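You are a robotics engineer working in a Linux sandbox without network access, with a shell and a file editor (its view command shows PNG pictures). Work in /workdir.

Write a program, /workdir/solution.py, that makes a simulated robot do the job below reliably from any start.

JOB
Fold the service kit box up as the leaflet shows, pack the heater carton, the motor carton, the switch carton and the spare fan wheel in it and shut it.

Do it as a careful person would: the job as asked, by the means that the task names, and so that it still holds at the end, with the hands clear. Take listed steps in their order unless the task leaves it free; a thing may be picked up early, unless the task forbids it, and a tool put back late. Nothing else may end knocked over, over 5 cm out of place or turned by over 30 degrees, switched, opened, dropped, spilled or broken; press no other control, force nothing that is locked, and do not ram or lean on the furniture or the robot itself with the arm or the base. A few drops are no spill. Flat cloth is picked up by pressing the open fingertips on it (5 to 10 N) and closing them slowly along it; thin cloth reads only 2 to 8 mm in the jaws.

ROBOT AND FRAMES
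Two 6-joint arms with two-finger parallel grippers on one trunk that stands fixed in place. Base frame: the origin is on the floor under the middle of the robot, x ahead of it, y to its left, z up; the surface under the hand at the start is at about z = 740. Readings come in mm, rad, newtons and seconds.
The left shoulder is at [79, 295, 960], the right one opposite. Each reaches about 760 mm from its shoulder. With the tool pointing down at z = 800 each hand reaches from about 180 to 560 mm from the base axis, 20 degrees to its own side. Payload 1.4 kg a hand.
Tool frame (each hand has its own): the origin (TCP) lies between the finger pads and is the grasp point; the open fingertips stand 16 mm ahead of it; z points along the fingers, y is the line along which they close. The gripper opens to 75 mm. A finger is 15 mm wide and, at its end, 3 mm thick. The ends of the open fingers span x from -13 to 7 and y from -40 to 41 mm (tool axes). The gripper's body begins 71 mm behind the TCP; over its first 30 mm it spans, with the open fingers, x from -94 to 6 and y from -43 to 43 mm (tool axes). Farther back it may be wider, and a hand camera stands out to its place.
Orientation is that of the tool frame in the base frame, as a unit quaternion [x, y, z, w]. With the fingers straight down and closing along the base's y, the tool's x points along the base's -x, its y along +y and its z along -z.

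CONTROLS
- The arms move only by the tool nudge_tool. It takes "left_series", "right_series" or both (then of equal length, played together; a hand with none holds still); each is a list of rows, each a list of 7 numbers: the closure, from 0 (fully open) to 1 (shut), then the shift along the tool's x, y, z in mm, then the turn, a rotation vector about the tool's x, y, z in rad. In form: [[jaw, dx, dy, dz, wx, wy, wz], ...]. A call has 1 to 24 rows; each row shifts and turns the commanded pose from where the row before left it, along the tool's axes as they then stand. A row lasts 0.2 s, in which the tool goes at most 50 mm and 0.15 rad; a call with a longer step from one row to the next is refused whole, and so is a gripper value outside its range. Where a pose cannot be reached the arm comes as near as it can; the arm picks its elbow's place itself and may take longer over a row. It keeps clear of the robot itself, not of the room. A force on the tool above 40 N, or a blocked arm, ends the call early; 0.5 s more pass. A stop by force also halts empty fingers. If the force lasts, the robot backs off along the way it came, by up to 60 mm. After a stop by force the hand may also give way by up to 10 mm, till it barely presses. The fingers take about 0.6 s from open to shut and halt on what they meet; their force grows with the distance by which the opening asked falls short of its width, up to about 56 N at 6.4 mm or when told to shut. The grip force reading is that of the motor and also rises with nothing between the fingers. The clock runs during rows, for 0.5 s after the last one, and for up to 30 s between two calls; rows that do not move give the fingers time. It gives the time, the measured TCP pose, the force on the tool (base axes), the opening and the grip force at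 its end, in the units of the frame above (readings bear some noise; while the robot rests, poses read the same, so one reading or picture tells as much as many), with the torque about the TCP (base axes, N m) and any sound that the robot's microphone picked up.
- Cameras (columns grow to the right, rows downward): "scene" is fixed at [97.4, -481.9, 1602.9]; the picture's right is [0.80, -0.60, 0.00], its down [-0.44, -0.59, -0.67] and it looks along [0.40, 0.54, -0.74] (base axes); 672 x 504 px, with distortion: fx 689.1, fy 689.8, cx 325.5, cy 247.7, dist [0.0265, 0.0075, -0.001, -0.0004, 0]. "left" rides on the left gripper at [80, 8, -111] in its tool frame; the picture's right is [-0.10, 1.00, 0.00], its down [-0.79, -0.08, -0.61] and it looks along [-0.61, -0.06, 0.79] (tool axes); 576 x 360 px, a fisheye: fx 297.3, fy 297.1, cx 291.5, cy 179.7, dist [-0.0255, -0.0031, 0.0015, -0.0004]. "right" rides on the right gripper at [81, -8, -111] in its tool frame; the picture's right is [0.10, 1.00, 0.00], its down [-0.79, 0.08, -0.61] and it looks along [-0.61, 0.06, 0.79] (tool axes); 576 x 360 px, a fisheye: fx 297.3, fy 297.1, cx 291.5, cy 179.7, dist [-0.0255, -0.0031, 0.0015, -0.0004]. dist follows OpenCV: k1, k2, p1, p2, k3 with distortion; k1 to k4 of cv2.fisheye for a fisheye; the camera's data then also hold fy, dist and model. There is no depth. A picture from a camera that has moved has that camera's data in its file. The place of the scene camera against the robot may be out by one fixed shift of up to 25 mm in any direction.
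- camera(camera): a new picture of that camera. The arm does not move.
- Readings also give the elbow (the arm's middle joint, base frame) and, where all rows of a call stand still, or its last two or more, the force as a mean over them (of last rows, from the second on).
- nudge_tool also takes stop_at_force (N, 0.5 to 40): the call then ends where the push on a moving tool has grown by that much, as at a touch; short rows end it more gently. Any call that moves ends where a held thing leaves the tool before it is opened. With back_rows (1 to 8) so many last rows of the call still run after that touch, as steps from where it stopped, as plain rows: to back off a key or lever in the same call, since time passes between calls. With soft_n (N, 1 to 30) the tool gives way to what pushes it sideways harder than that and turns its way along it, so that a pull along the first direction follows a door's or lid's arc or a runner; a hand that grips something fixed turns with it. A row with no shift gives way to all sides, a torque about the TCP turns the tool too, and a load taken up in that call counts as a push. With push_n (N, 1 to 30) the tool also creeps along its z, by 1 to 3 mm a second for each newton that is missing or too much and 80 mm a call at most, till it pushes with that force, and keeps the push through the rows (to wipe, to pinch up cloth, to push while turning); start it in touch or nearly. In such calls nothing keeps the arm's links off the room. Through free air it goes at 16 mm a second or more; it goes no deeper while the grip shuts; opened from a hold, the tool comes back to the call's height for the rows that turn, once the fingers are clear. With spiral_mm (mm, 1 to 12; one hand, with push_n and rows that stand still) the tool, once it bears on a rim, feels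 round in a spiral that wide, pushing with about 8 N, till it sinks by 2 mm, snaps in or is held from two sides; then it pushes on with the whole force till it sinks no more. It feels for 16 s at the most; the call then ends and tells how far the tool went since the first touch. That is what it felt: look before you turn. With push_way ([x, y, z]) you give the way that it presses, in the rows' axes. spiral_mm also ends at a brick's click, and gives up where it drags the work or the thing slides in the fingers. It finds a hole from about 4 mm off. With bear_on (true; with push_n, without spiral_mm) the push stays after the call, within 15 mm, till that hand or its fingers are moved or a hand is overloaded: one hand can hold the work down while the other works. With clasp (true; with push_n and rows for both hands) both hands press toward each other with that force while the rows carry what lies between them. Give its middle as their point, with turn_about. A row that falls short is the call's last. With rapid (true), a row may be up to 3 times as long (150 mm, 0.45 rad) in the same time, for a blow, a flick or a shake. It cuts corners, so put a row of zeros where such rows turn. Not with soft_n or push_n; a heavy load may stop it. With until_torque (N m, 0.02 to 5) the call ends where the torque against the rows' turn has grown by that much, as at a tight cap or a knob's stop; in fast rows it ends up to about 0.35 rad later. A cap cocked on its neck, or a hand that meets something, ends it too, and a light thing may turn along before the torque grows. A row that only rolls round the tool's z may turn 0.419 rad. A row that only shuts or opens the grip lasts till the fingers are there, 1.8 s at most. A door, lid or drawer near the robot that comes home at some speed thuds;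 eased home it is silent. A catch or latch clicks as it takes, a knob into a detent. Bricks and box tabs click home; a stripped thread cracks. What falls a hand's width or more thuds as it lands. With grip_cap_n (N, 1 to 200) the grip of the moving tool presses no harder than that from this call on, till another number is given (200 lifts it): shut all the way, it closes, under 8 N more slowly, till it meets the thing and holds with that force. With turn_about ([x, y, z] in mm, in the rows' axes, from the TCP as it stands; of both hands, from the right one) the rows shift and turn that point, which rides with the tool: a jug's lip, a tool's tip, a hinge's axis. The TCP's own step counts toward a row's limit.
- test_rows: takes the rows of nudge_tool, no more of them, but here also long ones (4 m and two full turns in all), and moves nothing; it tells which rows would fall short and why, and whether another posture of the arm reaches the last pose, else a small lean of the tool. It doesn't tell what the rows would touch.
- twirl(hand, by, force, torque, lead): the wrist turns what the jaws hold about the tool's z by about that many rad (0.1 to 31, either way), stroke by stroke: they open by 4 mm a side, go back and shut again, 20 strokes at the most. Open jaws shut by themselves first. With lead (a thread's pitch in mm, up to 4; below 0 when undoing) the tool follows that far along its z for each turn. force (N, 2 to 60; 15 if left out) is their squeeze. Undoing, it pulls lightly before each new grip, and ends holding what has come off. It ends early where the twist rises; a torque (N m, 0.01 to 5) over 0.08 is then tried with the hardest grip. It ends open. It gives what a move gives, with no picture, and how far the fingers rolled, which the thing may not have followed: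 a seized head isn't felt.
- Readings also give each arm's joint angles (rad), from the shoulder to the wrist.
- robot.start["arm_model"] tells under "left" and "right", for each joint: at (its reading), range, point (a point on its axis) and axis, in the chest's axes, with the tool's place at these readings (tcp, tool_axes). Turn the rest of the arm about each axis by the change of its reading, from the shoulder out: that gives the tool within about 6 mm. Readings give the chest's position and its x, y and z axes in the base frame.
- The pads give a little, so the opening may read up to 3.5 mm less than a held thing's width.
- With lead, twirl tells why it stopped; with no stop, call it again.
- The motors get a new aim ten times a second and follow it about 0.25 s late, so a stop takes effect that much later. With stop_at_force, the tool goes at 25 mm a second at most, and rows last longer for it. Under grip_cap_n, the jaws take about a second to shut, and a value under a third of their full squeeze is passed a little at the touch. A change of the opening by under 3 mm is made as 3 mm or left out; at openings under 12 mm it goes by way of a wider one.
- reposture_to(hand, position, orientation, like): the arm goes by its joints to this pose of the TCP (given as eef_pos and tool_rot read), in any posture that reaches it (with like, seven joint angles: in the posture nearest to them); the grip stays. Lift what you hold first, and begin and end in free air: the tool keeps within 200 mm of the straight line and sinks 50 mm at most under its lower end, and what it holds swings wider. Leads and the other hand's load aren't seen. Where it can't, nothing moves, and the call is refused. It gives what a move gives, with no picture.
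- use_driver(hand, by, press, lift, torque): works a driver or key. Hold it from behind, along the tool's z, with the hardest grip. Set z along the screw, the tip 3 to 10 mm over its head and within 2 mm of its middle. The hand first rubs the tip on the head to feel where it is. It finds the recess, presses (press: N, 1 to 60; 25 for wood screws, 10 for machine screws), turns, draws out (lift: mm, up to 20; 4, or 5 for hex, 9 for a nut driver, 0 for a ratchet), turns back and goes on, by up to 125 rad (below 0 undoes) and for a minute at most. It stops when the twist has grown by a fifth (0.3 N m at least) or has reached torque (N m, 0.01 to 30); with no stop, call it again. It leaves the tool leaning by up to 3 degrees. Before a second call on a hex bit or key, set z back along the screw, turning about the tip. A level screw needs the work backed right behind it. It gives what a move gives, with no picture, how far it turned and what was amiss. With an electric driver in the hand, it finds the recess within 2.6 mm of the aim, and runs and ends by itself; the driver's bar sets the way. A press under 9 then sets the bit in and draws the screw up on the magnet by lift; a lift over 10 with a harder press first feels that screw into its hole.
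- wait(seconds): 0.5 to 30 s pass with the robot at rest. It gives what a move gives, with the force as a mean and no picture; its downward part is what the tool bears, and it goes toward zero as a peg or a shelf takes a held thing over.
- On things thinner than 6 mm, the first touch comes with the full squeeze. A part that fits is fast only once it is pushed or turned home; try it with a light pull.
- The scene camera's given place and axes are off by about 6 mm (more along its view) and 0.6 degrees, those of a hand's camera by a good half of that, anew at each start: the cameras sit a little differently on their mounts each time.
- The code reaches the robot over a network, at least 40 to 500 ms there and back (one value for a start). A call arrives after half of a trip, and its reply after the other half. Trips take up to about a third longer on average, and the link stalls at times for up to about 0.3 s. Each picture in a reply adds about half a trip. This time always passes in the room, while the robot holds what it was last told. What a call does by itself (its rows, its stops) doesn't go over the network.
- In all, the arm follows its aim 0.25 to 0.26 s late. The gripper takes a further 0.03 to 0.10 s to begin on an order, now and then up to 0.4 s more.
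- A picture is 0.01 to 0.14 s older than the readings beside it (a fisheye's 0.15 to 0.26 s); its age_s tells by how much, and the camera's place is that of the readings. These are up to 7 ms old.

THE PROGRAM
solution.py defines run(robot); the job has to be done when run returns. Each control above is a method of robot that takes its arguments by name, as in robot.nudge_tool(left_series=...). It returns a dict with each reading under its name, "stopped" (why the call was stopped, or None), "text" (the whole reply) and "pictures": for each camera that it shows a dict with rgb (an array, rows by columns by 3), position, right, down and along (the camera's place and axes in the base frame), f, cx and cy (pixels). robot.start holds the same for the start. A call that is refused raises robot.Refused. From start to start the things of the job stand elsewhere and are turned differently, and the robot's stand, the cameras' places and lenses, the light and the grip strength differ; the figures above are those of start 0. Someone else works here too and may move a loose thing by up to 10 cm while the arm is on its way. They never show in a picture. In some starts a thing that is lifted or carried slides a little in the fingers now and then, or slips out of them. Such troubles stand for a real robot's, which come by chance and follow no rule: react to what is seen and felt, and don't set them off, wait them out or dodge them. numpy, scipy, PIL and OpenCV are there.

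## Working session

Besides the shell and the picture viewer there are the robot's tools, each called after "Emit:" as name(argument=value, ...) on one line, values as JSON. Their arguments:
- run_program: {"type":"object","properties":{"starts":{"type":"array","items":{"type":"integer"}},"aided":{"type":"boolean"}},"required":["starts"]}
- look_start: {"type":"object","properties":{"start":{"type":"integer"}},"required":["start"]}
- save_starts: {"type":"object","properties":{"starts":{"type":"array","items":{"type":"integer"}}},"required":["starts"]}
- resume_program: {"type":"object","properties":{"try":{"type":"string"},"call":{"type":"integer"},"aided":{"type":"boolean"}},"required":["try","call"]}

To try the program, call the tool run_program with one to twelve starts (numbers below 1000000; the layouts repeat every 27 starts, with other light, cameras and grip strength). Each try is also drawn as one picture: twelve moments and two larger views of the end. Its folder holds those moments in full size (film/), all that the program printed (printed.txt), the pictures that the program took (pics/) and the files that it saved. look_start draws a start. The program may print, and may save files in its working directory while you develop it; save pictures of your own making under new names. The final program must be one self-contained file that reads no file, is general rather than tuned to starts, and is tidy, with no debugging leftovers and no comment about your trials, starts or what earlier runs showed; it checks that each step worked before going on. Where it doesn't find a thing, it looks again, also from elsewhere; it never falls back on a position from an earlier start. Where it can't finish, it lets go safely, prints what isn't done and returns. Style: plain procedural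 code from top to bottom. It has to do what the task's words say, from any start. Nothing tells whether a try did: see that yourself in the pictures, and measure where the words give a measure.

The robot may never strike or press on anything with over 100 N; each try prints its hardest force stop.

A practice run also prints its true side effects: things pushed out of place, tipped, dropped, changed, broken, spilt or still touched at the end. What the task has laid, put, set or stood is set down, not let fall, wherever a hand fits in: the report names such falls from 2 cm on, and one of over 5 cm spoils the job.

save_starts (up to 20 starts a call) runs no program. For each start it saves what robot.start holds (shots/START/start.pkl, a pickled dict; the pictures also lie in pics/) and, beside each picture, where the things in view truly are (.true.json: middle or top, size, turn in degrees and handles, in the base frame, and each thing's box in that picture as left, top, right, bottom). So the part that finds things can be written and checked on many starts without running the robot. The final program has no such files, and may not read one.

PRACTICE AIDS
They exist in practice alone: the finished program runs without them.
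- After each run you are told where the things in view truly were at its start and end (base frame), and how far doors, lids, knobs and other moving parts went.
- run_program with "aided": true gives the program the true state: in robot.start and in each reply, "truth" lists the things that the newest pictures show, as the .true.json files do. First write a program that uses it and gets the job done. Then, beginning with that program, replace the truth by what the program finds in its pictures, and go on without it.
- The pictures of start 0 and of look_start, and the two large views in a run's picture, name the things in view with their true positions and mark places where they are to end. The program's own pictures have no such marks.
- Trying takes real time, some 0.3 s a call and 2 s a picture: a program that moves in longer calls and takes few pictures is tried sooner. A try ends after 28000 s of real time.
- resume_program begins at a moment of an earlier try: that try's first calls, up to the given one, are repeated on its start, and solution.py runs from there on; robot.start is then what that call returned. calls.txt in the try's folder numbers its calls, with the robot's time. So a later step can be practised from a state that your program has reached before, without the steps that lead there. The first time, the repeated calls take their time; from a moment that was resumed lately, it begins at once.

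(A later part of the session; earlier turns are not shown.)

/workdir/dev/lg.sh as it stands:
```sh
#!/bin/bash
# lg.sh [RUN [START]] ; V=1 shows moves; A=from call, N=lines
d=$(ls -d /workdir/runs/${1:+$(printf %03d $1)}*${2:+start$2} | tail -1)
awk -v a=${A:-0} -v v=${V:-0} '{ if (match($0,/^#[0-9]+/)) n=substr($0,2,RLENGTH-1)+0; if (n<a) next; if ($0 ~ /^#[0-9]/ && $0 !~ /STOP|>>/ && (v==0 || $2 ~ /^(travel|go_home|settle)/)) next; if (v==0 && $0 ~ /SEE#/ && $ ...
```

```bash
cd /workdir; A=200 N=60 V=1 X='with_hold|finish:' dev/lg.sh 101 8 | cut -c1-130;  A=530 N=62 V=1 X='with_hold|finish:' dev/lg.sh 101 8 | cut -c1-140
```

```text
   SEE#203 look<ratchet 383,-43,82 front=3 FS=77 FFE=-6 FBE=2 err [-10.4, -0.9, 0.5] FS=77/67 FFE=-6/0 BAD
#204 ratchet<raise_inner_wall r:-1,-144,26 e-1,2,2 F-2,1,2 o62 g0
#205 ratchet<raise_inner_wall r:7,-154,-5 e7,-6,-7 F0,2,16 o62 g0
#206 ratchet<raise_inner_wall r:7,-152,-4 e7,-5,-7 F0,1,16 o44 g9
#207 ratchet<raise_inner_wall r:4,-143,17 e4,-2,-2 F3,-2,15 o42 g13 | top=4 inner=39
#208 ratchet<raise_inner_wall r:1,-148,16 e1,0,-2 F-2,1,-1 o62 g0 | top=-0 inner=14
   SEE#210 look<ratchet 371,-48,84 inner=12 err [-22.6, -5.8, 2.8] FS=77/67 FFE=-5/0 BAD
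#211 ratchet<raise_inner_wall r:7,-152,-4 e7,-4,-6 F-1,1,14 o62 g0 | inner=13
#212 ratchet<raise_inner_wall r:7,-150,-4 e7,-4,-7 F-1,1,12 o43 g11 | top=-3 inner=9
#213 ratchet<raise_inner_wall r:3,-141,17 e3,0,-1 F2,0,16 o43 g10 | top=3 inner=44
#214 ratchet<raise_inner_wall r:0,-148,16 e0,0,-2 F-2,2,-1 o62 g0 | top=-0 inner=18
   SEE#216 look<ratchet 369,-52,82 top=-5 inner=36 FFE=-9 err [-23.1, -3.6, 0.7] inner=36/18 FS=78/67 FFE=-9/0 BAD
#217 ratchet<raise_inner_wall r:-6,-145,79 e1,-1,-4 F0,0,-2 o62 g0
   SEE#224 review 387,-50,81 inner=14 FS=71 FFE=-2 FBE=-2 err [-5.5, -1.5, -0.1]  BAD
=== fold the inner try 1 (call 224, step 3)
   OPT raise_inner_wall right 0.23 42 z-10,5,-99 x99,1,-10 31
   SEE#229 look<ratchet 378,-50,82 top=0 inner=18 FFE=-7 FBE=1 err [-13.8, -1.9, 0.5] FFE=-7/0 BAD
#230 ratchet<raise_inner_wall r:-17,-146,26 e-2,0,2 F-2,0,2 o62 g0
#231 ratchet<raise_inner_wall r:-8,-152,-5 e7,-5,-7 F1,1,17 o59 g0
#232 ratchet<raise_inner_wall r:-8,-149,-5 e7,-4,-7 F-2,1,13 o43 g11
#233 ratchet<raise_inner_wall r:-12,-142,15 e3,-1,-3 F5,-2,17 o42 g9 | top=4 inner=59
#234 ratchet<raise_inner_wall r:-14,-147,16 e1,1,-2 F-1,2,0 o62 g0 | top=0 inner=27
   SEE#236 look<ratchet 369,-53,82 inner=36 err [-23.5, -2.3, 0.8] inner=36/27 FS=73/67 FFE=-10/0 BAD
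#237 ratchet<raise_inner_wall r:-21,-145,79 e3,0,-4 F0,0,-2 o62 g0
   SEE#244 review 386,-51,81 inner=19 FFE=-3 err [-5.9, -0.7, -0.1] inner=19/27 BAD
=== fold the inner try 2 (call 244, step 3)
   OPT raise_inner_wall right 0.23 42 z-10,5,-99 x99,1,-10 31
   SEE#250 look<ratchet 387,-53,82 top=3 inner=24 FS=85 err [-4.7, -2.2, 0.6] FS=85/67 BAD
#251 ratchet<raise_inner_wall r:14,-145,25 e-1,1,2 F0,0,2 o62 g0
#252 ratchet<raise_inner_wall r:15,-146,85 e0,0,-3 F0,0,-2 o62 g0
   SEE#259 review 386,-51,81 inner=17 FS=72 err [-6.1, -1, -0.1] inner=17/27 FS=72/67 BAD
=== fold the inner try 3 (call 259, step 3)
   OPT raise_inner_wall right 0.22 42 z-21,5,-98 x98,1,-21 31
   SEE#266 look<ratchet 376,-52,81 top=8 inner=21 FS=69 FFE=-8 err [-16.2, -2, 0.5] top=8/0 inner=21/27 FFE=-8/0 BAD
#267 ratchet<raise_inner_wall r:-2,-146,25 e-2,0,1 F-4,2,-1 o62 g0
#268 ratchet<raise_inner_wall r:9,-153,-4 e9,-6,-6 F1,-1,16 o59 g0 | inner=23
#269 ratchet<raise_inner_wall r:9,-150,-4 e9,-5,-7 F4,-1,14 o43 g14 | top=-2 inner=19
#270 ratchet<raise_inner_wall r:5,-141,16 e5,-1,-2 F3,2,16 o42 g10 | top=2 inner=59
#271 ratchet<raise_inner_wall r:0,-148,17 e0,0,-1 F-2,2,-2 o62 g0 | inner=28
   SEE#273 look<ratchet 393,-69,55 inner=34 flap=-4 FW=-9 err [1.4, -15.5, -25.9] top=7/1 inner=34/28 FFE=-8/0 FW=-9/0 BAD
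   TROUBLE the box has moved
#274 withdraw<back_off r:-37,-133,104 e0,-1,-2 F-1,-1,-2 o74 g0
   SEE#281 review<fold_sides 386,-55,81 top=1 inner=26 flap=0 FFE=-3 FW=-1 err [-5.3, -1.7, -0.3]  BAD
=== fold the near side try 0 (call 281, step 3)
   OPT raise_side right 0.14 42 z-5,0,-100 x0,-100,0 58
   SEE#285 look<ratchet 390,-53,81 FFE=1 err [-0.8, 0.7, 0.5] 
#286 ratchet<raise_side r:110,-34,26 e1,1,3 F2,-4,2 o66 g0
#287 ratchet<raise_side r:113,-37,-1 e2,-2,-2 F4,-3,19 o66 g0
#288 ratchet<raise_side r:115,-36,0 e4,-1,-2 F3,0,19 o49 g15
#289 ratchet<raise_side r:110,-35,18 e5,0,-1 F2,-2,14 o44 g5 | top=1 NS=45
#290 ratchet<raise_side r:112,-36,16 e1,-1,-1 F1,-4,0 o66 g0 | NS=18
   SEE#292 look<ratchet 383,-58,82 NS=45 err [-9.9, -4.7, 1.1] NS=45/18 BAD
#293 ratchet<raise_side r:107,-35,0 e3,0,-2 F0,3,18 o52 g0
#294 ratchet<raise_side r:107,-35,0 e5,0,-3 F2,0,17 o50 g12
#295 ratchet<raise_side r:102,-34,16 e-3,1,-4 F-1,-1,16 o44 g14 | NS=59
#296 ratchet<raise_side r:113,-36,16 e1,-1,-1 F1,-4,0 o66 g0 | NS=28
   SEE#298 look<ratchet 381,-60,83 NS=50 err [-12.1, -6.6, 0.7] NS=50/28 BAD
#299 ratchet<raise_side r:106,-35,0 e3,0,-2 F1,0,19 o48 g1
#300 ratchet<raise_side r:104,-35,0 e3,0,-2 F0,0,18 o42 g14 | NS=25
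#301 ratchet<raise_side r:99,-34,15 e-3,1,-2 F-1,-2,17 o40 g9 | NS=69
#530 roll_front_wall r:58,-176,14 e0,1,2 F4,0,2 o0 g36
#531 roll_front_wall r:58,-161,10 e0,-2,-2 F-1,-1,-1 o0 g35
#532 roll_front_wall r:58,-139,40 e0,-2,-2 F-3,-2,-2 o0 g35 | front=10 top=7 inner=45
#533 roll_front_wall r:57,-118,57 e-1,-3,-3 F3,-3,1 o0 g36 | front=22 top=11 inner=56
#534 roll_front_wall r:60,-92,67 e1,-2,-5 F-1,-3,0 o0 g35 | front=41 inner=61
#535 roll_front_wall r:58,-86,65 e1,-1,-2 F2,-2,2 o34 g0 | front=57 top=10 inner=55
#536 tip_inner_wall<roll_front_wall r:58,-62,66 e0,0,-4 F1,-2,0 o41 g0 | front=78 inner=49 NS=77 NFE=86 FS=78 FFE=86
#537 tip_inner_wall<roll_front_wall r:58,-62,66 e0,0,-6 F1,-2,0 o41 g0 | top=8
#538 tip_inner_wall<roll_front_wall r:58,-55,66 e0,3,-1 F6,-2,2 o41 g0 | front=84 inner=51 NFE=88 FFE=88
#539 tip_inner_wall<roll_front_wall r:57,-55,66 e-1,5,2 F0,0,2 o41 g0
#540 tip_inner_wall<roll_front_wall r:57,-53,56 e-2,7,3 F2,-1,4 o41 g1 | top=12 inner=70
#541 tip_inner_wall<roll_front_wall r:57,-54,56 e-3,8,3 F-1,0,4 o41 g2
#542 tip_inner_wall<roll_front_wall r:57,-55,53 e-4,8,2 F2,0,7 o41 g1 | front=81 inner=80
#543 tip_inner_wall<roll_front_wall r:56,-51,46 e-5,11,-2 F-1,2,12 o39 g4 | front=87 top=9 inner=91 NS=80 NFE=96 FFE=90
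#544 tip_inner_wall<roll_front_wall r:56,-55,28 e-7,10,-17 F2,3,10 o39 g2 | front=90 top=16 inner=115 NS=84 NFE=90 FS=84
#545 roll_front_wall r:57,-60,25 e-1,0,3 F1,0,4 o9 g42 | top=53 inner=124 NS=87 FS=87
#546 roll_front_wall r:58,-61,26 e0,4,4 F3,0,2 o12 g5 | top=48 inner=122
#547 roll_front_wall r:61,-60,22 e3,5,5 F2,0,16 o12 g4 | top=52
#548 roll_front_wall r:62,-62,18 e4,3,1 F1,0,26 o12 g2 | top=70 inner=105
#549 roll_front_wall r:62,-62,18 e4,3,1 F2,-1,27 o10 g21 | inner=107
#550 roll_front_wall r:62,-63,18 e4,2,1 F3,-2,26 o13 g1
#551 roll_front_wall r:62,-63,19 e4,2,2 F1,0,27 o10 g25
#552 roll_front_wall r:62,-64,18 e4,1,1 F1,0,26 o13 g0
#553 roll_front_wall r:62,-63,18 e4,2,1 F1,0,26 o10 g26
#554 roll_front_wall r:62,-64,18 e4,1,1 F2,-2,27 o13 g0
#555 roll_front_wall r:63,-63,18 e5,2,1 F0,-1,26 o10 g28
#556 roll_front_wall r:62,-63,18 e4,2,1 F1,0,27 o13 g0 | inner=109
#557 roll_front_wall r:62,-63,18 e4,2,1 F3,0,27 o10 g13
#558 roll_front_wall r:62,-64,18 e4,1,1 F2,-1,27 o13 g0
#559 roll_front_wall r:62,-63,18 e4,2,1 F2,0,27 o10 g27
#560 roll_front_wall r:62,-63,18 e4,2,1 F0,-1,27 o12 g0
#561 roll_front_wall r:62,-63,18 e4,2,1 F0,2,26 o10 g13
#562 roll_front_wall r:62,-64,18 e4,1,1 F2,-2,28 o13 g0
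#563 roll_front_wall r:62,-63,18 e4,2,1 F0,1,26 o10 g27
#564 roll_front_wall r:62,-64,18 e4,1,1 F2,-1,26 o12 g0
#565 roll_front_wall r:62,-63,19 e4,2,2 F0,1,26 o10 g14
#566 roll_front_wall r:62,-64,18 e4,1,1 F0,1,26 o13 g0
#567 roll_front_wall r:62,-63,18 e4,2,1 F-1,1,26 o10 g10
#568 roll_front_wall r:62,-64,18 e4,1,1 F0,0,25 o13 g0
#569 roll_front_wall r:52,-65,97 e3,0,-3 F0,0,-2 o30 g0 | front=52 top=40 inner=70 NS=81 NFE=81 FS=81 FFE=81
   SEE#580 review 387,-52,83 front=83 top=18 inner=50 NFE=100 FS=85 FFE=102 err [-5.1, -0.4, -0.2] front=83/52 top=18/40 inner=50/70 NFE=100
=== lock the front wall try 1 (call 580, step 5)
   OPT roll_front_wall right 0.20  z28,68,-68 x96,-19,19 1 hold 30,25
   SEE#587 look<roll_front_wall 386,-69,83 back=2 lid=-4 NBE=76 FW=-6 err [-6.4, -16.5, -0.0] front=85/52 top=19/39 inner=51/70 NFE=100/81 N
#588 roll_front_wall r:58,-71,71 e0,0,1 F1,1,1 o0 g33
#589 roll_front_wall r:60,-55,69 e2,-1,0 F-1,0,-1 o0 g33
#590 tip_inner_wall<roll_front_wall r:56,-57,68 e-1,5,0 F1,0,0 o40 g0
#591 tip_inner_wall<roll_front_wall r:57,-61,68 e-2,5,-1 F5,0,2 o40 g0
#592 tip_inner_wall<roll_front_wall r:59,-62,57 e-1,1,-6 F-5,0,-1 o43 g0 | front=50 NFE=80
#593 tip_inner_wall<roll_front_wall r:60,-59,59 e1,1,-8 F-1,0,-1 o43 g0
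#594 tip_inner_wall<roll_front_wall r:53,-58,53 e-5,-2,-9 F5,-2,0 o40 g0
#595 tip_inner_wall<roll_front_wall r:54,-56,54 e-8,-2,-10 F-2,0,1 o40 g0
#596 tip_inner_wall<roll_front_wall r:54,-51,53 e-11,2,2 F-1,-1,10 o40 g0 | front=56 NFE=88 FFE=88
#597 tip_inner_wall<roll_front_wall r:54,-57,46 e-14,-1,-2 F-2,0,14 o40 g0 | front=47 top=45 inner=78 NS=90 FS=90
#598 tip_inner_wall<roll_front_wall r:54,-56,46 e-17,-2,1 F-1,-2,22 o40 g0 | front=49 top=38 inner=85 NFE=95 FFE=94
#599 tip_inner_wall<roll_front_wall r:55,-53,47 e-20,0,7 F-1,-4,28 o37 g0 | front=51 top=36 inner=87 NFE=105 FFE=104
#600 tip_inner_wall<roll_front_wall r:58,-53,43 e-19,3,8 F-2,-1,30 o34 g0 | front=52 NFE=114 FFE=113
#601 tip_inner_wall<roll_front_wall r:55,-61,68 e-3,5,-1 F-2,1,-1 o40 g0 | front=24 top=40 inner=71 NS=78 NFE=81 NBE=82 FS=79 FFE=81
#602 tip_inner_wall<roll_front_wall r:59,-66,67 e-1,4,-3 F5,0,1 o40 g0
#603 tip_inner_wall<roll_front_wall r:58,-64,57 e-1,2,-7 F0,-1,-1 o43 g0
#604 tip_inner_wall<roll_front_wall r:58,-62,60 e-1,2,-8 F0,0,-1 o43 g0
#605 tip_inner_wall<roll_front_wall r:55,-62,53 e-5,-1,-10 F4,-3,1 o40 g0
```

```bash
cd /workdir; wc -l src/*.py dev/h.py; cat src/a_base.py; cat src/b_box.py
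```

```text
   178 src/a_base.py
   106 src/b_box.py
   243 src/c_motion.py
   520 src/d_vision.py
   484 src/e_fold.py
   316 src/f_pack.py
   100 src/g_run.py
   132 dev/h.py
  2079 total
"""Fold the service kit box, pack the four parts into it and shut it.

Lengths are in mm, forces in N and angles in degrees (joint angles in rad). The hand cameras do all the seeing.
The box frame has its origin under the middle of the floor panel, y toward the lid, z up and x toward the robot;
where the lid points to the robot's left it is a mirrored frame, so that one set of moves serves both ways round.
"""
import itertools
from collections import namedtuple
from types import SimpleNamespace

import cv2
import numpy as np
from scipy.ndimage import gaussian_filter, map_coordinates
from scipy.optimize import least_squares
from scipy.spatial.distance import cdist
from scipy.spatial.transform import Rotation

HANDS = ('left', 'right')
SIDE = {'left': 1, 'right': -1}
EX, EY, UP = np.eye(3)
TABLE = 740.
S = SimpleNamespace()  # what is known about the robot, the box and the parts


class Trouble(Exception):
    """A step went wrong and may be tried again."""


class GiveUp(Exception):
    """A step cannot be finished."""


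# ---------------------------------------------------------------- geometry

def unit(v):
    return np.asarray(v, float) / np.linalg.norm(v)


def cross(a, b):
    return np.array([a[1] * b[2] - a[2] * b[1], a[2] * b[0] - a[0] * b[2], a[0] * b[1] - a[1] * b[0]])


def rotation(vector):
    return cv2.Rodrigues(np.asarray(vector, float))[0]


def turn(axis, degrees):
    return rotation(np.radians(degrees) * axis)


def turn_vector(R):
    return Rotation.from_matrix(R).as_rotvec()


def frame(z, x):
    z = unit(z)
    x = unit(x - z * (x @ z))
    return np.array([x, cross(z, x), z]).T


def sin(degrees):
    return np.sin(np.radians(degrees))


def cos(degrees):
    return np.cos(np.radians(degrees))


def wrap(degrees, period=360):
    return (degrees + period / 2) % period - period / 2


def outside(points, outline):
    """Distance of plane points from a convex, counter-clockwise outline; 0 within it."""
    edges = np.roll(outline, -1, 0) - outline
    offsets = points[:, None] - outline
    along = np.clip((offsets * edges).sum(2) / (edges * edges).sum(1), 0, 1)
    beyond = (offsets[..., 0] * edges[:, 1] > offsets[..., 1] * edges[:, 0]).any(1)
    return beyond * np.linalg.norm(offsets - along[..., None] * edges, axis=2).min(1)


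# ---------------------------------------------------------------- the arms

LOW = np.array([-2.58, -1.536, 0.035, -1.536, -1.536, -2.059])
HIGH = np.array([2.58, 2.059, 3.054, 1.536, 1.536, 2.059])
STIFFNESS = np.array([80., 80, 80, 10, 10, 10])  # N m per rad
UPPER_ARM, FOREARM, WRIST, ELBOW_OFFSET = 264., 252.3, 74., 0.2402
TIP = 16.  # poses are those of the point between the fingertips, this far ahead of the TCP
WRIST_TO_TIP = np.array([44.4, 0, 182.2])


def shoulder(hand):
    return np.array([60., 300. * SIDE[hand], 960.])


def inverse(hand, p, R):
    """Joint angles for a pose, and how much farther the arm could stretch."""
    wrist = p - R @ WRIST_TO_TIP - shoulder(hand)
    yaw = np.arctan2(wrist[1], wrist[0])
    out = np.array([np.cos(yaw), np.sin(yaw), 0])
    across, z = cross(UP, out), R[:, 2]
    pitch = np.arctan2(z @ out, z[2]) % (2 * np.pi)
    link = np.sin(pitch) * out + np.cos(pitch) * UP
    x = cross(across, link)
    span = wrist - WRIST * link - 20 * out
    length = np.linalg.norm(span)
    bend = np.arccos(np.clip((length ** 2 - UPPER_ARM ** 2 - FOREARM ** 2) / (2 * UPPER_ARM * FOREARM), -1, 1))
    lift = np.arctan2(span @ out, span[2]) - np.arctan2(FOREARM * np.sin(bend), UPPER_ARM + FOREARM * np.cos(bend))
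    elbow = bend + ELBOW_OFFSET
    roll = np.arctan2(R[:, 0] @ cross(z, x), R[:, 0] @ x)
    q = np.array([-yaw, lift, elbow, pitch - lift - elbow, np.arcsin(np.clip(z @ across, -1, 1)), -roll])
    return q, UPPER_ARM + FOREARM - length


def forward(hand, q):
    """Pose of the fingertips, and the axis and place of each joint."""
    out = np.array([np.cos(q[0]), -np.sin(q[0]), 0])
    across = cross(UP, out)
    links = [np.sin(a) * out + np.cos(a) * UP for a in (q[1], q[1] + q[2] - ELBOW_OFFSET, q[1] + q[2] + q[3])]
    places = np.cumsum([shoulder(hand), 20 * out, UPPER_ARM * links[0], FOREARM * links[1], WRIST * links[2], 0 * UP], 0)
    swivel = cross(across, links[2])
    z = links[2] * np.cos(q[4]) + across * np.sin(q[4])
    x = swivel * np.cos(q[5]) - cross(z, swivel) * np.sin(q[5])
    R = np.array([x, cross(z, x), z]).T
    return places[5] + R @ WRIST_TO_TIP, R, np.array([-UP, across, across, across, -swivel, -z]), places


def finger_points(step):
    """Surface of one finger in tool axes, with its pad at y = 0 and its back toward +y."""
    depths = [0, 8, 16, 26, 36, 46, 56, 66, 80]
    points = []
    for depth in np.arange(0, 80.1, step):
        thickness = np.interp(depth, depths, [2.8, 4.2, 5.6, 7.5, 11.5, 16, 20, 24, 24])
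        edge = -np.interp(depth, depths, [5, 13, 19, 25, 31, 38, 45, 54, 70])
        points += [(5, thickness, -depth), (edge / 2, thickness, -depth), (edge, .7 * thickness, -depth)]
    return np.array(points)


def hand_model():
    """Points on the hand; the fourth column is the share of the opening by which a point moves."""
    finger = finger_points(10)
    points = [(x, side * y * back, z, side / 2) for x, y, z in finger for side in (1, -1) for back in (0, 1)]
    points += [(x, y, z, 0) for x in np.linspace(-94, 6, 6) for y in np.linspace(-46, 46, 6) for z in (-87, -117)]
    points += [(36 * cos(a) - 44, 36 * sin(a), -z, 0) for z in (136, 161, 186, 211) for a in range(0, 360, 36)]
    points += [(x, 0, -141, 0) for x in (10, 30, 50)]
    points += [(x, y, z, 0) for x in (68, 88, 108) for y in (-26, 0, 26) for z in (-157, -137, -117)]
    return np.array(points)


HAND = hand_model()
SHUT_FINGERS = np.vstack([finger_points(2)[:99] * [1, side, 1] for side in (1, -1)])
# Balls round the forearm (0), the two wrist links (1, 2) and the hand (3): link, centre, radius.
BALLS = np.array([
    (0, 0, 0, -200, 30), (0, 0, 0, -144, 30), (0, 0, 0, -80, 26), (1, 0, 0, -67, 49), (1, -75, -8, -16, 26),
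    (1, -85, -13, 19, 13), (1, -85, 19, -15, 15), (1, -81, 13, 14, 17), (1, -50, 0, -2, 32), (2, -2, 0, 4, 36),
    (2, 0, 0, 60, 22), (3, -95, -52, -79, 12), (3, -95, 54, -82, 12), (3, -50, -50, -81, 9), (3, -50, 57, -71, 11),
    (3, -7, -64, -81, 7), (3, -3, 65, -81, 7), (3, -50, 0, -54, 12), (3, -8, 0, -26, 12), (3, 4, 0, -8, 15),
    (3, 93, 0, -143, 10), (3, 87, 0, -120, 7), (3, 35, 0, -133, 9)])


def hand_points(p, R, width):
    return p + (HAND[:, :3] + np.outer(HAND[:, 3], width * EY)) @ R.T


def arm_balls(hand, p, R):
    _, _, axes, places = forward(hand, inverse(hand, p, R)[0])
    across, swivel = axes[1], -axes[4]
    links = [frame(places[3] - places[2], cross(across, places[3] - places[2])),
             frame(places[4] - places[3], swivel), frame(R[:, 2], swivel), R]
    link = BALLS[:, 0]
    centres = np.array([places[3], places[4], places[4], p])[link]
    return np.c_[centres + np.einsum('kij,kj->ki', np.array(links)[link], BALLS[:, 1:4]), BALLS[:, 4]]


def apart(balls, others):
    return (cdist(balls[:, :3], others[:, :3]) - balls[:, 3, None] - others[:, 3]).min()


# ---------------------------------------------------------------- the box and the parts

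Panel = namedtuple('Panel', 'parent hinge out length outline')
CARD = 3.
ENDS = {'near': 1, 'far': -1}


def blank_model():
    """The panels as they lie in the flat blank; each one folds up about its hinge."""
    panels = {}

    def add(name, parent, hinge, out, corners):
        outline = cv2.convexHull(np.float32(corners))[:, 0].astype(float)
        length = ((outline - hinge) @ out[:2]).max()
        panels[name] = Panel(parent, np.array([*hinge, CARD / 2]), out, length, outline)

    for name, parent, start, end, widths in (
            ('floor', None, -69, 69, (86.5, 86.5)), ('front', 'floor', -69, -118, (87.5, 87.5)),
            ('top', 'front', -118, -125, (82.5, 82.5)), ('inner', 'top', -125, -170, (82, 80)),
            ('back', 'floor', 69, 118, (85.5, 85.5)), ('lid', 'back', 118, 246, (82, 82)),
            ('flap', 'lid', 246, 286, (77, 65.5))):
        corners = [(sign * x, y) for x, y in zip(widths, (start, end)) for sign in (1, -1)]
        add(name, parent, (0, start), EY * np.sign(end - start), corners)
    for end, sign in ENDS.items():
        for name, parent, hinge, out, corners in (
                ('side', 'floor', (86.5, 0), EX, [(86.5, -65.5), (135, -65.5), (135, 65.5), (86.5, 65.5)]),
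                ('front ear', end + ' side', (106.5, -65.5), -EY,
                 [(89, -124), (123, -124), (133.5, -103), (133.5, -65.5), (89, -65.5)]),
                ('back ear', end + ' side', (106.5, 65.5), EY,
                 [(89, 65.5), (133.5, 65.5), (133.5, 101), (123, 122), (89, 122)]),
                ('wing', 'lid', (82, 196), EX,
                 [(82, 124), (91, 127), (101, 135), (112, 150), (122, 169), (122, 224), (82, 239)])):
            add(f'{end} {name}', parent, np.multiply(hinge, (sign, 1)), out * (sign, 1, 1),
                np.multiply(corners, (sign, 1)))
    return panels


PANELS = blank_model()
SIDES, FRONT_EARS, BACK_EARS, WINGS = ([f'{end} {name}' for end in ENDS]
                                       for name in ('side', 'front ear', 'back ear', 'wing'))
LOCKED = {'front': 89, 'top': 86, 'inner': 94, **dict.fromkeys(SIDES + FRONT_EARS, 90)}  # by the front wall's tabs
# In the order of packing: size, place in the box (x, y, turn), and ranges of log(red/green) and log(green/blue).
Part = namedtuple('Part', 'size place warm yellow')
WHEEL = 'spare fan wheel'
PARTS = {'heater carton': Part((100, 34, 26), (-20, 32, 0), (.55, 2), (.15, 2)),
         'motor carton': Part((58, 32, 26), (-40, -20, 0), (-2, -.1), (-2, -.12)),
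         'switch carton': Part((48, 28, 22), (56, 12, 90), (.15, 2), (-2, -.12)),
         WHEEL: Part((42, 42, 16), (16, -20, 0), (-.1, .2), (-.1, .3))}


def hinge_axis(name):
    return cross(PANELS[name].out, UP)


def folded(angles):
    """Rotation and shift that take each panel from the flat blank to its place at these hinge angles."""
    places = {'floor': (np.eye(3), np.zeros(3))}
    for name, panel in PANELS.items():
        if panel.parent:
            axes, shift = places[panel.parent]
            R = turn(hinge_axis(name), angles[name])
            places[name] = axes @ R, shift + axes @ (panel.hinge - R @ panel.hinge)
    return places


def bent(changes):
    return {**S.angles, **changes}


def box_frame(pose=None):
    """Origin and axes of the box frame; a pose is x, y and the heading of the lid."""
    x, y, heading = S.pose if pose is None else pose
    return np.array([x, y, TABLE]), turn(UP, heading - 90) * (S.mirror, 1, 1)


def card_gap(points, ignore=()):
    origin, axes = box_frame()
    points = (points - origin) @ axes
    gap = 40.
    for name, (R, shift) in folded(S.angles).items():
        near = (points - shift) @ R - UP * CARD / 2
        near = near[abs(near[:, 2]) < gap]
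        if name not in ignore and len(near):
            gap = min(gap, np.hypot(outside(near[:, :2], PANELS[name].outline), near[:, 2]).min() - CARD / 2)
    return gap


def part_points(name, pose):
    """Points all over a part; its pose is x, y, the height of its foot and its heading."""
    size = np.array(S.sizes[name])
    grid = np.array(list(itertools.product(*(np.linspace(-1, 1, length // 15 + 2) for length in size))))
    if name == WHEEL:
        grid[:, :2] /= np.maximum(1, np.hypot(*grid[:, :2].T))[:, None]
    return (grid + UP) * size / 2 @ turn(UP, pose[3]).T + pose[:3]


def part_gap(points, ignore=()):
    gap = 40.
    for name, pose in S.parts.items():
        if name not in ignore:
            half = np.array(S.sizes[name]) / 2
            beyond = abs((points - pose[:3]) @ turn(UP, pose[3]) - UP * half[2]) - half
            gap = min(gap, np.linalg.norm(np.maximum(beyond, 0), axis=1).min())
    return gap
```

```bash
cd /workdir; cat dev/h.py; cat dev/mk.sh; cat dev/sum.sh; cat dev/lg.sh
```

```text
# ================================================================ development harness
import pickle, sys, time
H = SimpleNamespace(n=0, truth={}, off=np.zeros(2), shown={}, bx='', data=[], views=[], step=0)
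def log(*a): print(*a, file=H.log); H.log.flush()
def I(v): return ','.join(str(int(round(x))) for x in v)
def tname(n):
    e = {'near': 'right' if S.mirror > 0 else 'left', 'far': 'left' if S.mirror > 0 else 'right'}
    w = n.split()
    if w[0] in e: return e[w[0]] + ' ' + ' '.join(w[1:]).replace('wing', 'lid wing')
    return {'front': 'front wall', 'top': 'wall top', 'inner': 'inner wall', 'back': 'back wall', 'lid': 'lid', 'flap': 'lid flap', 'floor': '?'}[n]
def sn(n): return ''.join(w[0] for w in n.split()).upper() if ' ' in n else n
def tangles(): return {n: H.truth[tname(n)]['now'] for n in PANELS if tname(n) in H.truth}
def tpose():
    b = H.truth.get('service kit box')
    return b and np.array([*(b['centre'][:2] + H.off), wrap(b['yaw'] + 90)])
def tpart(n):
    t = H.truth.get(n)
    return t and np.array([*(t['centre'][:2] + H.off), t['foot_top_z'][0], t['yaw']])
def keep(r):
    if r.get('truth') is not None:
        H.fresh = {t['name'].replace('service kit box ', ''): t for t in r['truth']}; H.truth.update(H.fresh)
def where():
    f = sys._getframe(2); out = []
    while f:
        n = f.f_code.co_name
        if n not in ('move', 'go', 'follow', 'trace', 'creep', '<genexpr>', 'set_jaws', 'call', '<lambda>', 'insist', 'fold_to', 'run', '<module>', 'h_call', 'h_see_box', 'h_see_part') and f.f_code.co_filename == __file__: out.append(f'{n}:{f.f_lineno}' if not out else n)
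        f = f.f_back
    return '<'.join(out[:2])
_call = call
def h_call(control, **kw):
    r = _call(control, **kw); H.n += 1; keep(r)
    if control == 'test_rows':
        if 'fall short' in r['text']: log('   no:', r['text'][:110].replace('\n', ' '))
    elif control == 'wait': pass
    elif control != 'camera':
        hs = ''
        for h in HANDS:
            if h + '_series' in kw:
                a = actual(h); ax = box_frame()[1]
                hs += f" {h[0]}:{I(to_box(a).p)} e{I((a.p - S.aim[h].p) @ ax)} F{I(r[h + '_force'] @ ax)} o{opening(h):.0f} g{r[h + '_finger_force']:.0f}"
        ex = [l for l in r['text'].split('\n') if not l.startswith(('time_s', 'left_', 'right_', 'chest', 'left joints allow', 'right joints allow', 'stopped in row', 'stops so far'))]
        ch = ''
        if H.aided:
            T = tangles(); ch = ' '.join(f'{sn(n)}={v:.0f}' for n, v in T.items() if abs(v - H.shown.get(n, 0)) > 1.5); H.shown.update({n: v for n, v in T.items() if abs(v - H.shown.get(n, 0)) > 1.5})
        log(f"#{H.n} {where()}{hs} | {ch}" + (f" STOP {r['stopped'][:150]}" if r['stopped'] else '') + ''.join(' >> ' + l[:150] for l in ex))
        if FILM and any(w in where() for w in FILM): r2 = _call('camera', camera='scene'); H.n += 1; keep(r2)
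    else: H.views.append((H.n, r['pictures'][kw['camera']]))
    return r
call = h_call
def pack_views(views): return [(v.hand, v.q, v.n, v.lens, v.jpg) for v in views]
_snap = snap
def snap(hand):
    v = _snap(hand); v.n = H.n; v.jpg = cv2.imencode('.png', H.views.pop()[1]['rgb'])[1]; return v
def record(kind, views, **more):
    H.data.append(dict(kind=kind, n=H.n, where=where(), views=pack_views(views), state={k: ({h: tuple(m) for h, m in S.mount.items()} if k == 'mount' else pickle.loads(pickle.dumps(getattr(S, k, None)))) for k in ('pose', 'angles', 'mirror', 'errors', 'mount', 'parts', 'carried', 'latched')},
                       tpose=tpose() if H.aided else None, tangles=tangles() if H.aided else None, tparts={n: tpart(n) for n in PARTS} if H.aided else None, **more))
    with open('data.pkl', 'ab') as f: pickle.dump(H.data.pop(), f)
_see_box = see_box
def h_see_box(views, unsure=()):
    record('box', views, unsure=list(unsure)); old = dict(S.angles); t0 = time.process_time()
    if SEE or not H.aided: _see_box(views, unsure)
    msg = ''
    if H.aided:
        T = tangles(); tp = tpose()
        if SEE:
            d = np.r_[S.pose[:2] - tp[:2], wrap(S.pose[2] - tp[2])]; bad = ' '.join(f'{sn(n)}={S.angles[n]:.0f}/{v:.0f}' for n, v in T.items() if abs(S.angles[n] - v) > 5)
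            msg = f' err {np.round(d, 1).tolist()} {bad}' + (' BAD' if abs(d).max() > 4 or any(abs(S.angles[n] - v) > 10 for n, v in T.items()) else '')
        if SEE < 2: S.pose = tp; S.angles.update(T)
    log(f"   SEE#{H.n} {where()} {I(S.pose)}", ' '.join(f'{sn(n)}={v:.0f}' for n, v in S.angles.items() if abs(v - old[n]) > 3 or n in unsure and len(unsure) < 6) + msg)
see_box = h_see_box
_see_part = see_part
def h_see_part(name, views):
    record('part', views, name=name); ok = None; msg = ''
    if SEE or not H.aided: ok = _see_part(name, views)
    if H.aided and tpart(name) is not None:
        t = tpart(name)
        if ok and SEE: msg = f'err {np.round(np.r_[S.parts[name][:3] - t[:3], wrap(S.parts[name][3] - t[3], 180)], 1).tolist()}'
        elif SEE: msg = 'BAD'
        if SEE < 2: S.parts[name] = t; ok = True
    log('   PART', name, ok and I(S.parts[name]), ok and I(to_box(Aim(S.parts[name][:3], np.eye(3))).p), msg)
    return ok
see_part = h_see_part
_calibrate = calibrate
def calibrate():
    log('   blank', I(S.pose)); _calibrate()
    if H.aided: H.off = np.zeros(2); H.off = (S.pose - tpose())[:2]
    log('   CAL', np.round(S.pose, 1), 'off', np.round(H.off, 1), H.aided and tpose()[2], *[f'{I(np.degrees(S.errors[h][:6]) * 10)}/{I(S.errors[h][6:])}' for h in HANDS])
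_fit_blank = fit_blank
def fit_blank(view, poses):
    record('blank', [view], poses=poses); f = _fit_blank(view, poses); log('   fit', view.hand, round(f[0]), I(f[2])); return f
_choose, _with_hold = choose, with_hold
def describe(o): return f'{o.hand} {o.score:.2f} ' + ' '.join(str(x) for x in (o.shape if isinstance(o.shape, tuple) else ()) if not isinstance(x, (np.ndarray, tuple))) + f' z{I(100 * to_box(o.aims[1]).R[:, 2])} x{I(100 * to_box(o.aims[1]).R[:, 0])}'
def choose(options, skip=0):
    o = _choose(options, skip); log('   OPT', where(), describe(o), len(options)); return o
def with_hold(options, spots, skip=0):
    o = _with_hold(options, spots, skip); log('   OPT', where(), describe(o), len(options), 'hold', I(to_box(S.aim[other(o.hand)]).p[:2])); return o
_insist = insist
def insist(task, done, act, tries=4, anyway=False):
    def logged(k):
        dump(f'c{H.n}'); log(f'=== {task} try {k} (call {H.n}, step {H.step})')
        try: act(k)
        except Trouble as t:
            log('   TROUBLE', t)
            if HALT: raise RuntimeError('halt')
            raise
    _insist(task, done, logged, tries, anyway)
def dump(name):
    d = {k: v for k, v in vars(S).items() if k not in ('robot', 'reply', 'first_views')}
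    d = {k: ({h: tuple(a) for h, a in v.items()} if k in ('aim', 'mount') else v) for k, v in d.items()}
    pickle.dump((d, H.n, H.off, H.step, H.truth, pack_views(getattr(S, 'first_views', []))), open(f'state_{name}.pkl', 'wb'))
def unpack_view(hand, q, n, lens, png):
    v = as_view(hand, q, dict(zip(('f', 'fy', 'cx', 'cy', 'dist'), lens), rgb=cv2.imdecode(png, 1))); v.n, v.jpg = n, png; return v
_print = print
def run(robot):
    H.log = open('log.txt', 'w'); H.aided = robot.start.get('truth') is not None; keep(robot.start)
    if STATE:
        import base64
        d, H.n, H.off, H.step, H.truth, fv = pickle.loads(base64.b64decode(STATE)); vars(S).update(d); S.robot, S.reply = robot, robot.start; S.sizes = d.get('sizes') or {n: p.size for n, p in PARTS.items()}
        S.aim = {h: Aim(*a) for h, a in S.aim.items()}; S.mount = {h: Aim(*a) for h, a in S.mount.items()}; S.first_views = [unpack_view(*v) for v in fv]
    else: begin(robot)
    try:
        if 'experiment' in globals(): return experiment()
        for H.step in range(H.step, min(UNTIL, len(STEPS))):
            dump(f'c{H.n}'); log(f'##### step {H.step} {STEPS[H.step][0]} (call {H.n}) t={S.reply["time_s"]:.0f}')
            STEPS[H.step][1]()
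        H.step += 1; dump(f'c{H.n}'); log('##### END', H.n, f't={S.reply["time_s"]:.0f}')
        if UNTIL > 10: call('wait', seconds=20); review(['back', 'lid'])
    except (Trouble, GiveUp, RuntimeError) as e: log('##### FAILED', repr(e)); call('camera', camera='scene')
    except Exception:
        import traceback; log(traceback.format_exc()[-1200:])
#!/bin/bash
# mk.sh "SEE=0;UNTIL=99;HALT=0;FILM=()" [RUN[_start] call] [exp.py]
cd /workdir; cat src/[a-g]_*.py > solution.py; [ "$1" = final ] && exit
echo "SEE=0;UNTIL=99;HALT=0;FILM=();STATE=None;$1" >> solution.py
if [ -n "$2" ]; then python3 - $2 $3 >> solution.py <<'P'
import sys,glob,base64
r=sys.argv[1].split('_'); d=glob.glob(f'runs/{int(r[0]):03d}_start'+(r[1] if r[1:] else '*'))[0]; print('STATE=',repr(base64.b64encode(open(f'{d}/state_c{sys.argv[2]}.pkl','rb').read()).decode()))
P
fi
cat dev/h.py $4 >> solution.py; python3 -c "import solution"
#!/bin/bash
cd /workdir; date; n=$(ls runs | tail -1 | cut -c1-3); for r in runs/${1:-$n}_*; do echo $r; grep -E '^(#####|===|   TROUBLE|Traceback|[A-Za-z]*Error)|STOP' $r/log.txt | grep -vE 'try 0|##### step|held thing left' | cut -c1-130; done
#!/bin/bash
# lg.sh [RUN [START]] ; V=1 shows moves; A=from call, N=lines
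d=$(ls -d /workdir/runs/${1:+$(printf %03d $1)}*${2:+start$2} | tail -1)
awk -v a=${A:-0} -v v=${V:-0} '{ if (match($0,/^#[0-9]+/)) n=substr($0,2,RLENGTH-1)+0; if (n<a) next; if ($0 ~ /^#[0-9]/ && $0 !~ /STOP|>>/ && (v==0 || $2 ~ /^(travel|go_home|settle)/)) next; if (v==0 && $0 ~ /SEE#/ && $0 !~ /BAD|review/) next; print }' $d/log.txt | grep -v -E "${X:-^zzz}" | sed -E 's/ o0 g4.//g; s/ \| *$//; s/np.float64//g; s/:[0-9]+</</; s/<logged//; s/<finish//; s/\.0,/,/g' | cut -c1-${W:-150} | if [ -n "$A" ]; then head -${N:-60}; else tail -${N:-60}; fi
```

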